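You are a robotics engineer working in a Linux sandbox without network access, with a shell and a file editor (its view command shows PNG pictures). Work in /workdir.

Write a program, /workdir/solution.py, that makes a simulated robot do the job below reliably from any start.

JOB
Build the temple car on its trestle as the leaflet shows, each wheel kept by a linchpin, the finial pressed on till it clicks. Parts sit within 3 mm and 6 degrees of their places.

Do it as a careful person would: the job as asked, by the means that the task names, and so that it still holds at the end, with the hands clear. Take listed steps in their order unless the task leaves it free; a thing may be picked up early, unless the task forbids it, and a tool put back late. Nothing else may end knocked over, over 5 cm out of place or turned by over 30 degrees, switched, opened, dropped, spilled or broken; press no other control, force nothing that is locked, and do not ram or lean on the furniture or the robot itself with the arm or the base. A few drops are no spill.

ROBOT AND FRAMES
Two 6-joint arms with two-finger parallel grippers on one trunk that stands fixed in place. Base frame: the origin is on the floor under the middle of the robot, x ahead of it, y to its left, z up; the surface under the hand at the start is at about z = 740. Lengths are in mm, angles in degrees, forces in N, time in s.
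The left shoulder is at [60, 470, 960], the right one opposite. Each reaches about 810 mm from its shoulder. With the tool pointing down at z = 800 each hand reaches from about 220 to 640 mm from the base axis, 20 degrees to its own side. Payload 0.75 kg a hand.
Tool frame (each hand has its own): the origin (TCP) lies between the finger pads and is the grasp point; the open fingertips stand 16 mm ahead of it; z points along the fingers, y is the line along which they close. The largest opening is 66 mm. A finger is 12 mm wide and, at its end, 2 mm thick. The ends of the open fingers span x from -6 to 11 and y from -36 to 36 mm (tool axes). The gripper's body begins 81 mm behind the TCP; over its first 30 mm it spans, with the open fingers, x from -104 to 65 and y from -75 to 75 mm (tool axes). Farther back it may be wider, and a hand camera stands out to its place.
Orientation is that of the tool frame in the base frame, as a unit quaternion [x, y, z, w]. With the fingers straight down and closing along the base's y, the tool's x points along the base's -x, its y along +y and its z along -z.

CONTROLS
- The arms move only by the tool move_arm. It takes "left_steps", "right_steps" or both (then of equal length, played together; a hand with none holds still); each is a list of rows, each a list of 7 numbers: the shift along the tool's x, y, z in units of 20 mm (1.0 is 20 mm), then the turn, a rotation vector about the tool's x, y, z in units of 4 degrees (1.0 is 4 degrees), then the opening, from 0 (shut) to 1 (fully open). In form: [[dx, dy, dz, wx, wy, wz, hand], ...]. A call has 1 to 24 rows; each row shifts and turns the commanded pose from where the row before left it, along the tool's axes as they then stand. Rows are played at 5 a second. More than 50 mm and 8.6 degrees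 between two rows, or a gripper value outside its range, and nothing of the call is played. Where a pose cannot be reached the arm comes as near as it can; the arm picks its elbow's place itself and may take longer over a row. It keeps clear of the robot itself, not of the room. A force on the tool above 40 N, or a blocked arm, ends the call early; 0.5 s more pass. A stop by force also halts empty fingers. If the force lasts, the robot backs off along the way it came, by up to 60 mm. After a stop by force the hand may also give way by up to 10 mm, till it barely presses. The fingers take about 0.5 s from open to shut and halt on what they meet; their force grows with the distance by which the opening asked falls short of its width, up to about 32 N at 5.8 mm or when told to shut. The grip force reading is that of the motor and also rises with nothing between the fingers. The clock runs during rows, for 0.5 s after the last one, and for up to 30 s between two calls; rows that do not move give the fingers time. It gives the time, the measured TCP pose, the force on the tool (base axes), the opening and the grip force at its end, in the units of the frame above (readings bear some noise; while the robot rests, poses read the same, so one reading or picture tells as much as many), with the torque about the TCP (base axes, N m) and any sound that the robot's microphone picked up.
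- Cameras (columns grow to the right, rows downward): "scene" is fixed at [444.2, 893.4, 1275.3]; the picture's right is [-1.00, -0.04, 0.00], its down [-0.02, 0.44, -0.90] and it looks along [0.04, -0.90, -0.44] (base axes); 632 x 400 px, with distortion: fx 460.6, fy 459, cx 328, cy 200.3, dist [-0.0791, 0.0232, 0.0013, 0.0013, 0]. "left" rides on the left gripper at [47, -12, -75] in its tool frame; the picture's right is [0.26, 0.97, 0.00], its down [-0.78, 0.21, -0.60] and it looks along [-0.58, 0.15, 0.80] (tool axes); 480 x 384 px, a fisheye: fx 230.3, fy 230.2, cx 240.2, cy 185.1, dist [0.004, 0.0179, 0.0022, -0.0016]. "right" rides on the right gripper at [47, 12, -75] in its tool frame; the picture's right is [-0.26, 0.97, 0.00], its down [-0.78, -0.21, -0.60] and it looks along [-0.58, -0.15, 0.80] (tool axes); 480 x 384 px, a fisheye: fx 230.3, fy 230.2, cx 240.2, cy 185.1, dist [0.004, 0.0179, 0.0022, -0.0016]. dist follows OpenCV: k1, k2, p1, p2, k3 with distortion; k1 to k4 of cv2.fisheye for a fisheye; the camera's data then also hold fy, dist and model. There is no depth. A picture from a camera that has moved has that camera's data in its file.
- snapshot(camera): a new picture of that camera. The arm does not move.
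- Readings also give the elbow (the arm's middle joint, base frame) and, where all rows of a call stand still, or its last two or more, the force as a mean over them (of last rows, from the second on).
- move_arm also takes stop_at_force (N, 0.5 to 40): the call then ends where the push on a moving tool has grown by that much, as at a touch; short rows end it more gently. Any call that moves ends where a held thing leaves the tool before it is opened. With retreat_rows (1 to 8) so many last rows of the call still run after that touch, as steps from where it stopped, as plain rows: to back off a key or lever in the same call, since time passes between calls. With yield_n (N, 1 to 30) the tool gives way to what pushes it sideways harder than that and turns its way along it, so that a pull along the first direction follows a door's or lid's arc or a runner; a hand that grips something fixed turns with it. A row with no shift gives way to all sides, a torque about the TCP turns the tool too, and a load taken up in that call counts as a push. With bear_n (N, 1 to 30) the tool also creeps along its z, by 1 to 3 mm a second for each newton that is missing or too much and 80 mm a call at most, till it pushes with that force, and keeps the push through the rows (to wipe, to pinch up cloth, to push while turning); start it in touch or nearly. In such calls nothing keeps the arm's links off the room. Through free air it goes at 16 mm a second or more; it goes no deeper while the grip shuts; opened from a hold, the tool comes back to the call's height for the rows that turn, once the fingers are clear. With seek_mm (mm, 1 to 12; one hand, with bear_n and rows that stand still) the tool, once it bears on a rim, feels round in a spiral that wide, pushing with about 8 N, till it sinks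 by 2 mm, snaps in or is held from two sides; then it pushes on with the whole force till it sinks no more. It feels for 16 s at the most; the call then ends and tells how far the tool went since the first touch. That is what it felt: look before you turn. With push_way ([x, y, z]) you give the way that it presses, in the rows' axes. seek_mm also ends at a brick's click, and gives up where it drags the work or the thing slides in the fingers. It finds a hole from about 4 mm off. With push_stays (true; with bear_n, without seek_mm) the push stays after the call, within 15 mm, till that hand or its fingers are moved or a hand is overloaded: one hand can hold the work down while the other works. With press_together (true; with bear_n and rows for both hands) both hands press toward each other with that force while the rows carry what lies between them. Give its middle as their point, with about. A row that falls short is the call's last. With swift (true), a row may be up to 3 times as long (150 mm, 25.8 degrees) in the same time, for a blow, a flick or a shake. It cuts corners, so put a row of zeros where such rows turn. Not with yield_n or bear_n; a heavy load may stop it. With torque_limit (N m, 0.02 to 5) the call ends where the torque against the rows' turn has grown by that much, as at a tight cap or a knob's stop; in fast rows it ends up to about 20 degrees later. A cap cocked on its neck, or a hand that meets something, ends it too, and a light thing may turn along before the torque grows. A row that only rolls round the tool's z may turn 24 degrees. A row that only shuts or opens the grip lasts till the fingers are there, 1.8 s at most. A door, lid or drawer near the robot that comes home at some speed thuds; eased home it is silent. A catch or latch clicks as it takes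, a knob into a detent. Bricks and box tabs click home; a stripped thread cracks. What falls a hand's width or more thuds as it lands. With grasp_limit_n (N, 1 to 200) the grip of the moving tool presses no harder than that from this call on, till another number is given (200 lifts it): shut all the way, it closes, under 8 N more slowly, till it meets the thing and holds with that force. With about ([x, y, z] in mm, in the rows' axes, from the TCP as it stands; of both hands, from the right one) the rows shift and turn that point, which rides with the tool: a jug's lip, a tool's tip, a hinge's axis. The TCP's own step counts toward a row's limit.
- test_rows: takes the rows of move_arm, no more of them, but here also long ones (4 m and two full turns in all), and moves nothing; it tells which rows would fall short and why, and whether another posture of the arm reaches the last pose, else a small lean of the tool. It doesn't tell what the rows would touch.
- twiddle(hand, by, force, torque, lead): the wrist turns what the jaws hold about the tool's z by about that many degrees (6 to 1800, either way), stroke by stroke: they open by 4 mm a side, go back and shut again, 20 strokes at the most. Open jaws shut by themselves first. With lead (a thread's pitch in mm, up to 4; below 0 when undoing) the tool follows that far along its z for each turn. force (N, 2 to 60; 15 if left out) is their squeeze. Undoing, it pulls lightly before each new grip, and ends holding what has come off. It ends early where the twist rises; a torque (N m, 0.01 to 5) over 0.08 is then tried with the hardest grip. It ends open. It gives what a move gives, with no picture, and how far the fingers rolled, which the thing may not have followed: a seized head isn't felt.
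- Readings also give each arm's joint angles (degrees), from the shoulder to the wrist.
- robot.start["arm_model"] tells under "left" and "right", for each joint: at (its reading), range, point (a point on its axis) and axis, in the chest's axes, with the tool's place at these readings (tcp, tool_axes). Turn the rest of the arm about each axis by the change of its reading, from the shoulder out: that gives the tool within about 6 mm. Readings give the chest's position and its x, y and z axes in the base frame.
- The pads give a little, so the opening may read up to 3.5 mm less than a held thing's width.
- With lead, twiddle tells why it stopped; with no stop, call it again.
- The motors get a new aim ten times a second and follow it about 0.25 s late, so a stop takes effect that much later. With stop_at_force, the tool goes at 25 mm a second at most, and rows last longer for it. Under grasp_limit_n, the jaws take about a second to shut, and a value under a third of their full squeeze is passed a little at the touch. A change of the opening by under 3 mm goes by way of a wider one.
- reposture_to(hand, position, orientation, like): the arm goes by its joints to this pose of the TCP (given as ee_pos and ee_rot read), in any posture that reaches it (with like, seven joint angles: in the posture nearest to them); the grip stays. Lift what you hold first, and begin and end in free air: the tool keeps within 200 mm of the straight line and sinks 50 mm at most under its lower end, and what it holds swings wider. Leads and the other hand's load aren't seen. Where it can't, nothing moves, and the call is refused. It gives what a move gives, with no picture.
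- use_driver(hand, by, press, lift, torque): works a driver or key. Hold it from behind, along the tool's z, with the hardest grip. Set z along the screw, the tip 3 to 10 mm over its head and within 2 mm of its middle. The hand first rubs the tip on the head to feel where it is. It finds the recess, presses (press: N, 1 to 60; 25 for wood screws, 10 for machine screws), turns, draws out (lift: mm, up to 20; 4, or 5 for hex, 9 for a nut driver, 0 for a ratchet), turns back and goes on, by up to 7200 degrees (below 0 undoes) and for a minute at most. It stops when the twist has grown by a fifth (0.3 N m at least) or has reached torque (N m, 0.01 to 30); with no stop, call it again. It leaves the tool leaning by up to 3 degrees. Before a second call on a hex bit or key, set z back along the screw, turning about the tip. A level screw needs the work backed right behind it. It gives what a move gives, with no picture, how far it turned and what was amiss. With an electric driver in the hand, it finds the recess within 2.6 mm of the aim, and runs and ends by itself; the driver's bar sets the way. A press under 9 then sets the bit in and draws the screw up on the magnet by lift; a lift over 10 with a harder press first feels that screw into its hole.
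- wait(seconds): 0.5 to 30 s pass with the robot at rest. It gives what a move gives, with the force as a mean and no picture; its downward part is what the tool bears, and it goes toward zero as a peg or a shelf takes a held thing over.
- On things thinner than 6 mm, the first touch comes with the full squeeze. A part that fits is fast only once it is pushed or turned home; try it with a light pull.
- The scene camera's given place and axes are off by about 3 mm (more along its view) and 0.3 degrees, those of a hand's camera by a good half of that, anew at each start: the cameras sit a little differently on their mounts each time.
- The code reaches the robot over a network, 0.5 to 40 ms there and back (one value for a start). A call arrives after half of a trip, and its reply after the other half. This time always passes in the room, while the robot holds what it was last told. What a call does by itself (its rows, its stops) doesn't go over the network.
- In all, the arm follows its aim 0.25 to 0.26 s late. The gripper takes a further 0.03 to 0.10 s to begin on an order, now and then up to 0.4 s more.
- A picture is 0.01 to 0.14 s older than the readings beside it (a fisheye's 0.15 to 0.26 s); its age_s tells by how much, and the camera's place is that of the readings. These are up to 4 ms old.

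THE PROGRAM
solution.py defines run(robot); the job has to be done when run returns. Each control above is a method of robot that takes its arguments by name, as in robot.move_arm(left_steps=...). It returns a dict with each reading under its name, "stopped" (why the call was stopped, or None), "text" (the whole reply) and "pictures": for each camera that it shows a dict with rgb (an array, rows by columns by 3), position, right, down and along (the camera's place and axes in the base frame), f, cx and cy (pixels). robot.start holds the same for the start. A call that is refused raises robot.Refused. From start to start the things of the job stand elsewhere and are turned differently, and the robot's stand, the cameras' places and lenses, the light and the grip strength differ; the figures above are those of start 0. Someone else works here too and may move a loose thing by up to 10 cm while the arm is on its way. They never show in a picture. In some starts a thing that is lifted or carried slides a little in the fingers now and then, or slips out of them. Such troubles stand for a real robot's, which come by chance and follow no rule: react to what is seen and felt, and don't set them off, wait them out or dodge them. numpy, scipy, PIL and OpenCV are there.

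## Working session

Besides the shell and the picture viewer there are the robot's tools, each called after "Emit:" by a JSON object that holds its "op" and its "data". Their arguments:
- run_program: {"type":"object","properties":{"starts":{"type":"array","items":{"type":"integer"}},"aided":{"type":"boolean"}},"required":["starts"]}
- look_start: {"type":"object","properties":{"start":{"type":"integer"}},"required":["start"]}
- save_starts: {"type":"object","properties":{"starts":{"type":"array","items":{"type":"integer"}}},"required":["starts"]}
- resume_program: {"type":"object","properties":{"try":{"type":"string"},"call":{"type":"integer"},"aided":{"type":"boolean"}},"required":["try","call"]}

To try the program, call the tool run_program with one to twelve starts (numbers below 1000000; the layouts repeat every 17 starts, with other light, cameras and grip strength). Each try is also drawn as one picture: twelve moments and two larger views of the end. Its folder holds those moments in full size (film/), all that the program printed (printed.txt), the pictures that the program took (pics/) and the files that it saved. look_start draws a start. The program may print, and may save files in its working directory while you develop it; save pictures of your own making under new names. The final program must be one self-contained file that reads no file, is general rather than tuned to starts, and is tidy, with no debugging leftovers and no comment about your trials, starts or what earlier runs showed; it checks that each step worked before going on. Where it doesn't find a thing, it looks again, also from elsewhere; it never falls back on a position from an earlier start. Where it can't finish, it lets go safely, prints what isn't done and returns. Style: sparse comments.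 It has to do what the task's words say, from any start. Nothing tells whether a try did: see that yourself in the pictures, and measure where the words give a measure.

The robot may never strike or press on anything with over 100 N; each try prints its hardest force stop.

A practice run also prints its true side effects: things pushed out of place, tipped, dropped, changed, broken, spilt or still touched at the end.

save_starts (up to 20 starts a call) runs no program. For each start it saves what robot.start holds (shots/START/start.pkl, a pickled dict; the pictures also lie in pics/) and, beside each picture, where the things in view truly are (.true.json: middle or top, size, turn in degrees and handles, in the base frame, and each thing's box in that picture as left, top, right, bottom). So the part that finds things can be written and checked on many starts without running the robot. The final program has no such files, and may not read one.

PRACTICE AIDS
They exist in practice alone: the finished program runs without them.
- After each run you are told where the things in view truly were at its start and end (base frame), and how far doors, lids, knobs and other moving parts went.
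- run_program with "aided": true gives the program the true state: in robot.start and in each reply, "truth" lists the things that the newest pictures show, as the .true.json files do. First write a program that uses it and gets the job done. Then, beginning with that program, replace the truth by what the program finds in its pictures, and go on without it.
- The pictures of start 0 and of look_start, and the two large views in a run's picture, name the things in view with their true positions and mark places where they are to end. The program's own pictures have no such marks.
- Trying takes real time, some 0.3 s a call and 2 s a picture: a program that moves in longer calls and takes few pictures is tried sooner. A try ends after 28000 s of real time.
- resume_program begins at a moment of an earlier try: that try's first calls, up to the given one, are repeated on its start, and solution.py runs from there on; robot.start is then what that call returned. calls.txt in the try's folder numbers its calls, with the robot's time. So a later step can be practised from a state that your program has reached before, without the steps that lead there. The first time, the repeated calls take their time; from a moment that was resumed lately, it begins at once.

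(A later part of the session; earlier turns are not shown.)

```bash
cd /workdir && cat dev/fake.py tmp/c1.py dev/ed.py dev/env.py dev/log.sh; cat dev/looks.py tmp/c2.py; ls; ls dev runs | head -100
```

```text
exec(open('/workdir/dev/env.py').read())
OFF={2:(0,100),4:(50,0),5:(0,-100),6:(0,-100),9:(0,-100),7:(0,50),16:(0,50),8:(50,-50)}
class Fake:
    """kinematic stand-in with ray-cast pictures, for catching logic errors"""
    class Refused(Exception): pass
    def __init__(s,n):
        s.start=pickle.load(open(f'/workdir/shots/{n%17}/start.pkl','rb')); s.r=dict(s.start,stopped=None,text=''); s.last=s.r
        s.w=Room(s); s.B=frame(-np.r_[np.array((514,48))+OFF.get(n%17,0),758]); s.w.anchor(s.B,s.w.arms); s.w.fences=[]
        s.w.parts=[Part([K for K in KINDS if K.name==k][0],p) for k,p in pickle.load(open(f'/workdir/tmp/parts{n}.pkl','rb')) if p is not None]
        s.arms={a.name:a for a in s.w.arms}; s.hook=None; s.worst={}
    def done(s,text=''):
        for h,a in s.arms.items():
            T=a.shoulder@links(a.q)[-1]; s.r[h+'_ee_pos']=T[:3,3]; s.r[h+'_ee_rot']=Rotation.from_matrix(T[:3,:3]).as_quat(); s.r[h+'_width']=a.width
        COUNT[0]+=1; s.r['text']=text; s.r['clock']+=.5; s.last=dict(s.r)
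        if s.hook: s.hook(s)
        return s.last
    def go(s,a,q):
        a.aim=q; a.way=np.ones(6); lo=q-a.lead(q); a.way=-a.way; a.q=np.clip(a.q,lo,q-a.lead(q))
        if a.load: a.load.pose=a.tool()@a.hold
    def reposture_to(s,hand,position,orientation,like):
        a=s.arms[hand]; s.go(a,joints(inv(a.shoulder)@frame(position,Rotation.from_quat(orientation).as_matrix()))); return s.done()
    def wait(s,seconds): return s.done()
    def move_arm(s,**k):
        text=''
        for h,a in s.arms.items():
            for r in np.array(k.get(h+'_steps',[])):
                assert norm(r[:3])<2.5 and norm(r[3:6])<2.15 and 0<=r[6]<=1,r
                s.go(a,joints(links(a.aim)[-1]@frame(r[:3]*20,rot(r[3:6]*4*DEG)))); s.r['clock']+=.2; w=r[6]*66
                if a.load and w>a.width+1:
                    p,a.load=a.load,None
                    if a.other.load is not p:
                        for K,g in STEPS:
                            if K is p.kind and norm(apply(g,K.middle)-p.middle)<3: p.pose=shifted(p.pose,apply(g,K.middle)-p.middle); break
                        else: print('   FAKE: released',p.kind.name,p.middle,'gap',clearance(carried(p.pose[None],p.kind.balls),s.w.things(p))[0])
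                if not a.load:
                    for p in s.w.parts:
                        x=apply(inv(a.tool())@p.pose,p.kind.skin); x=x[(abs(x[:,0]-3.4)<6+.3*(16.8-x[:,2]))&(x[:,2]<16.8)&(x[:,2]>-10)&(abs(x[:,1])<a.width/2+2)]
                        if len(x) and w<np.ptp(x[:,1])-1.5 and w<a.width:
                            a.load=p; a.hold=shifted(inv(a.tool())@p.pose,-EY*(x[:,1].max()+x[:,1].min())/2); w=np.ptp(x[:,1])-.5; break
                    a.width=w
                elif a.load.kind is FINIAL and norm(a.load.pose[:3,3]-STEPS[-1][1][:3,3])<2: text='click'
                g=s.w.room(a,a.q[None],a.width,but=(a.load,))[0]
                if g<-0.5: print('   FAKE: touch',h,COUNT[0],round(g,1))
        return s.done(text)
    def snapshot(s,camera):
        pic=dict(s.start['pictures'][camera]); v=View(pic); a=s.arms[camera]; v.pose=a.tool()@a.mount
        vv,u=np.indices(v.raw.shape[:2]); far,paint,normal,_=cast(s.w.things()+a.things()+a.other.things(),v.pose[:3,3],v.rays(np.dstack([u,vv])))
        pic['rgb']=cv2.GaussianBlur((shaded(paint,normal)*PAINTS['mat']).reshape(v.raw.shape),(0,0),.7).clip(7,255).astype(np.uint8)
        return dict(s.done(),pictures={camera:pic})
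exec(open('/workdir/dev/fake.py').read())
exec(open('/workdir/dev/exp10.py').read())
main(Fake(int(sys.argv[1])))
def sub(p,old,new):
    p='/workdir/src/'+p; s=open(p).read(); assert s.count(old)==1,(p,s.count(old),old); open(p,'w').write(s.replace(old,new))
def between(p,a,b,new):
    p='/workdir/src/'+p; s=open(p).read(); i=s.index(a); j=s.index(b,i+1) if b else len(s); open(p,'w').write(s[:i]+new+s[j:])
import sys,pickle,time,glob
sys.path.insert(0,'/workdir')
from tools import mont,zoom
for f in sorted(glob.glob('/workdir/src/*.py')): exec(compile(open(f).read(),f,'exec'))
np.set_printoptions(suppress=True,linewidth=200,precision=2)
def plot(series,w=600,h=170,title='',lim=None):
    im=np.full((h,w,3),255,np.uint8); lo=min(np.nanmin(s) for s in series); hi=max(np.nanmax(s) for s in series)+1e-9
    if lim: lo,hi=lim
    y0=int(h-5-(0-lo)/(hi-lo)*(h-20)); cv2.line(im,(0,y0),(w,y0),(190,190,190))
    for s,c in zip(series,[(255,0,0),(0,150,0),(0,0,255),(0,0,0),(200,0,200)]):
        p=np.c_[np.linspace(5,w-5,len(s)),h-5-(np.array(s)-lo)/(hi-lo)*(h-20)].astype(np.int32); cv2.polylines(im,[p],False,c,1)
        for a in p: cv2.circle(im,tuple(map(int,a)),1,c)
    cv2.putText(im,f'{title} {lo:.2f}..{hi:.2f}',(5,12),0,.45,(0,0,0)); im[-1]=0; im[:,-1]=0; return im
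def draw(view,outs,scale=2,flip=True):
    im=cv2.resize(view.raw,None,fx=scale,fy=scale,interpolation=cv2.INTER_CUBIC)
    for o in outs:
        uv,n=o.project(o.x); miss,cl=o.search(uv,n,1.5) if len(uv) else ([],[])
        for a,m,c in zip(uv,miss,cl):
            q=(a+.5)*scale-.5
            cv2.circle(im,(int(q[0]*8),int(q[1]*8)),6,(0,255,255) if c>0.3 and abs(m)<1 else (255,0,255),-1,cv2.LINE_AA,3)
    return np.ascontiguousarray(im[::-1,::-1]) if flip and view.fisheye else im
def calls(folder):
    f=open(folder+'/calls.pkl','rb'); L=[]
    try:
        while 1: L.append(pickle.load(f))
    except Exception: return L
class Replay:
    """answers with the recorded replies; resynchronises at pictures"""
    class Refused(Exception): pass
    def __init__(s,folder): s.L=calls(folder); s.start=s.L[0][2]; s.n=0
    def __getattr__(s,name):
        def call(**k):
            s.n+=1; COUNT[0]=s.n
            if s.n>=len(s.L): raise EOFError
            assert s.L[s.n][0]==name,(s.n,name,s.L[s.n][0])
            s.last=s.L[s.n][2]; return s.last
        return call
exec(open('/workdir/dev/note.py').read()); SKPATH='/workdir/tmp/'
#!/bin/sh
# log.sh run start [from] [to] [all]
sed 's/ *$//; s/-0\.0/0.0/g' /workdir/runs/$1_start$2/printed.txt | awk -v a=${3:-0} -v b=${4:-99999} '($1+0>=a && $1+0<=b) || $1+0==0' | if [ -n "$5" ]; then cat; else grep -v -e '   in ' -e '   press ' -e 'close up' -e ' found '; fi | cut -c1-170
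exec(open('/workdir/dev/env.py').read())
KN={K.name:K for K in KINDS}
class _R: start=pickle.load(open('/workdir/shots/0/start.pkl','rb'))
@functools.cache
def looks(run,s): return {o['n']:o for o in pickle.load(open(f'/workdir/tmp/looks{run}_{s}.pkl','rb'))}
def scene(run,s,*ns):
    w=Fitter(_R); V=[]; w.fences=[w.leaflet]
    for n in ns:
        o=looks(run,s)[n]; v=View(o['pic']); v.pose=o['pose']; v.balance(o['white']); v.o=o
        for name,(tool,width,fore) in zip(SIDE,o['hands']):
            tips,rest=fingers(width); v.hands=v.hands+[Thing(tips,rest+HAND+[Box((42,67),span(13,-13*SIDE[name]),(-98,-80),'hand')],tool),Thing([],[Box(span(30),span(34),(-50,FOREARM),'hand')],fore)]
        v.hide(v.hands); V.append(v)
    w.parts=[]; w.held=None
    for k,pose,placed,held in o['parts']:
        p=Part(KN[k],pose); p.goal=pose if placed else None; w.parts.append(p)
        if held: w.held=p
    return w,V
def crop(w,v,X,half,groups=(),n=400,sc=6):
    im=cv2.resize(v.raw,None,fx=sc,fy=sc,interpolation=cv2.INTER_CUBIC)
    for th in groups:
        o=Outline(v,th,w.things()+v.hands+[w.leaflet],2)
        if not len(o.x): continue
        uv,nm=o.project(o.x); miss,cl=o.search(uv,nm,1.5)
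        for a,m,c,b in zip(uv,miss,cl,o.bold): cv2.circle(im,tuple((((a+.5)*sc-.5)*8).astype(int).tolist()),int(2+8*b),(0,255,255) if c>.3 and abs(m)<1 else (255,0,255),-1,cv2.LINE_AA,3)
    z=X-v.pose[:3,3]; x=unit(np.cross(z,EZ)); y=unit(np.cross(z,x)); g=np.linspace(-1,1,n)*half
    return lookup(im,(v.pixels(X+g[None,:,None]*x+g[:,None,None]*y)+.5)*sc-.5).copy()
def nearest(w,v,K): return min((p for p in w.parts if p.kind is K and p.pose is not None),key=lambda p:norm(p.middle-apply(v.hands[2*(v.o['cam']=='right')].pose,(0,0,50))))
exec(open('/workdir/dev/env.py').read())
exec(open('/workdir/dev/exp10.py').read())
# replay a run and keep every look with the state of the parts
run,s=sys.argv[1:3]; out=[]
note=lambda *a:None; sketch=lambda *a:None
old=Sight.look
def look(w,arm):
    pre=arm.tool()@arm.mount; v=old(w,arm)
    out.append(dict(n=COUNT[0],pic=dict(w.robot.last['pictures'][arm.name]),pose=v.pose,pre=pre,white=arm.white,cam=arm.name,hands=[(a.tool(),a.width,a.base@links(a.q+a.errors[:6])[1]) for a in w.arms],
        parts=[(p.kind.name,p.pose,p.goal is not None,any(a.load is p for a in w.arms)) for p in w.parts],truth=w.robot.last.get('truth'),share=v.share,q=arm.q))
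    return v
Sight.look=look
try: main(Replay(f'/workdir/runs/{run}_start{s}'))
except BaseException as e: print('ended',COUNT[0],repr(e)[:100])
pickle.dump(out,open(f'/workdir/tmp/looks{run}_{s}.pkl','wb'))
print(s,len(out))
__pycache__
build.sh
dev
pics
runs
shots
solution.py
src
start0
tmp
tools.py
dev:
P1.json
bundle.py
data.py
ed.py
env.py
exp1.py
exp10.py
exp2.py
exp3.py
exp4.py
exp5.py
exp6.py
exp7.py
exp8.py
exp9.py
fake.py
geo.py
kin0.py
log.sh
looks.py
note.py
profile.py
rec.py

runs:
002_start1
003_start0
004_start0
005_start0
006_start0
007_start1
007_start2
007_start3
008_start0
009_start0
010_start0
011_start0
012_start0
012_start3
012_start8
013_start17
013_start18
013_start19
013_start21
013_start22
013_start24
013_start25
013_start26
013_start27
013_start28
013_start29
013_start30
014_start19
014_start22
014_start24
014_start27
015_start0
015_start1
015_start3
015_start4
016_start0
016_start1
016_start3
016_start4
```

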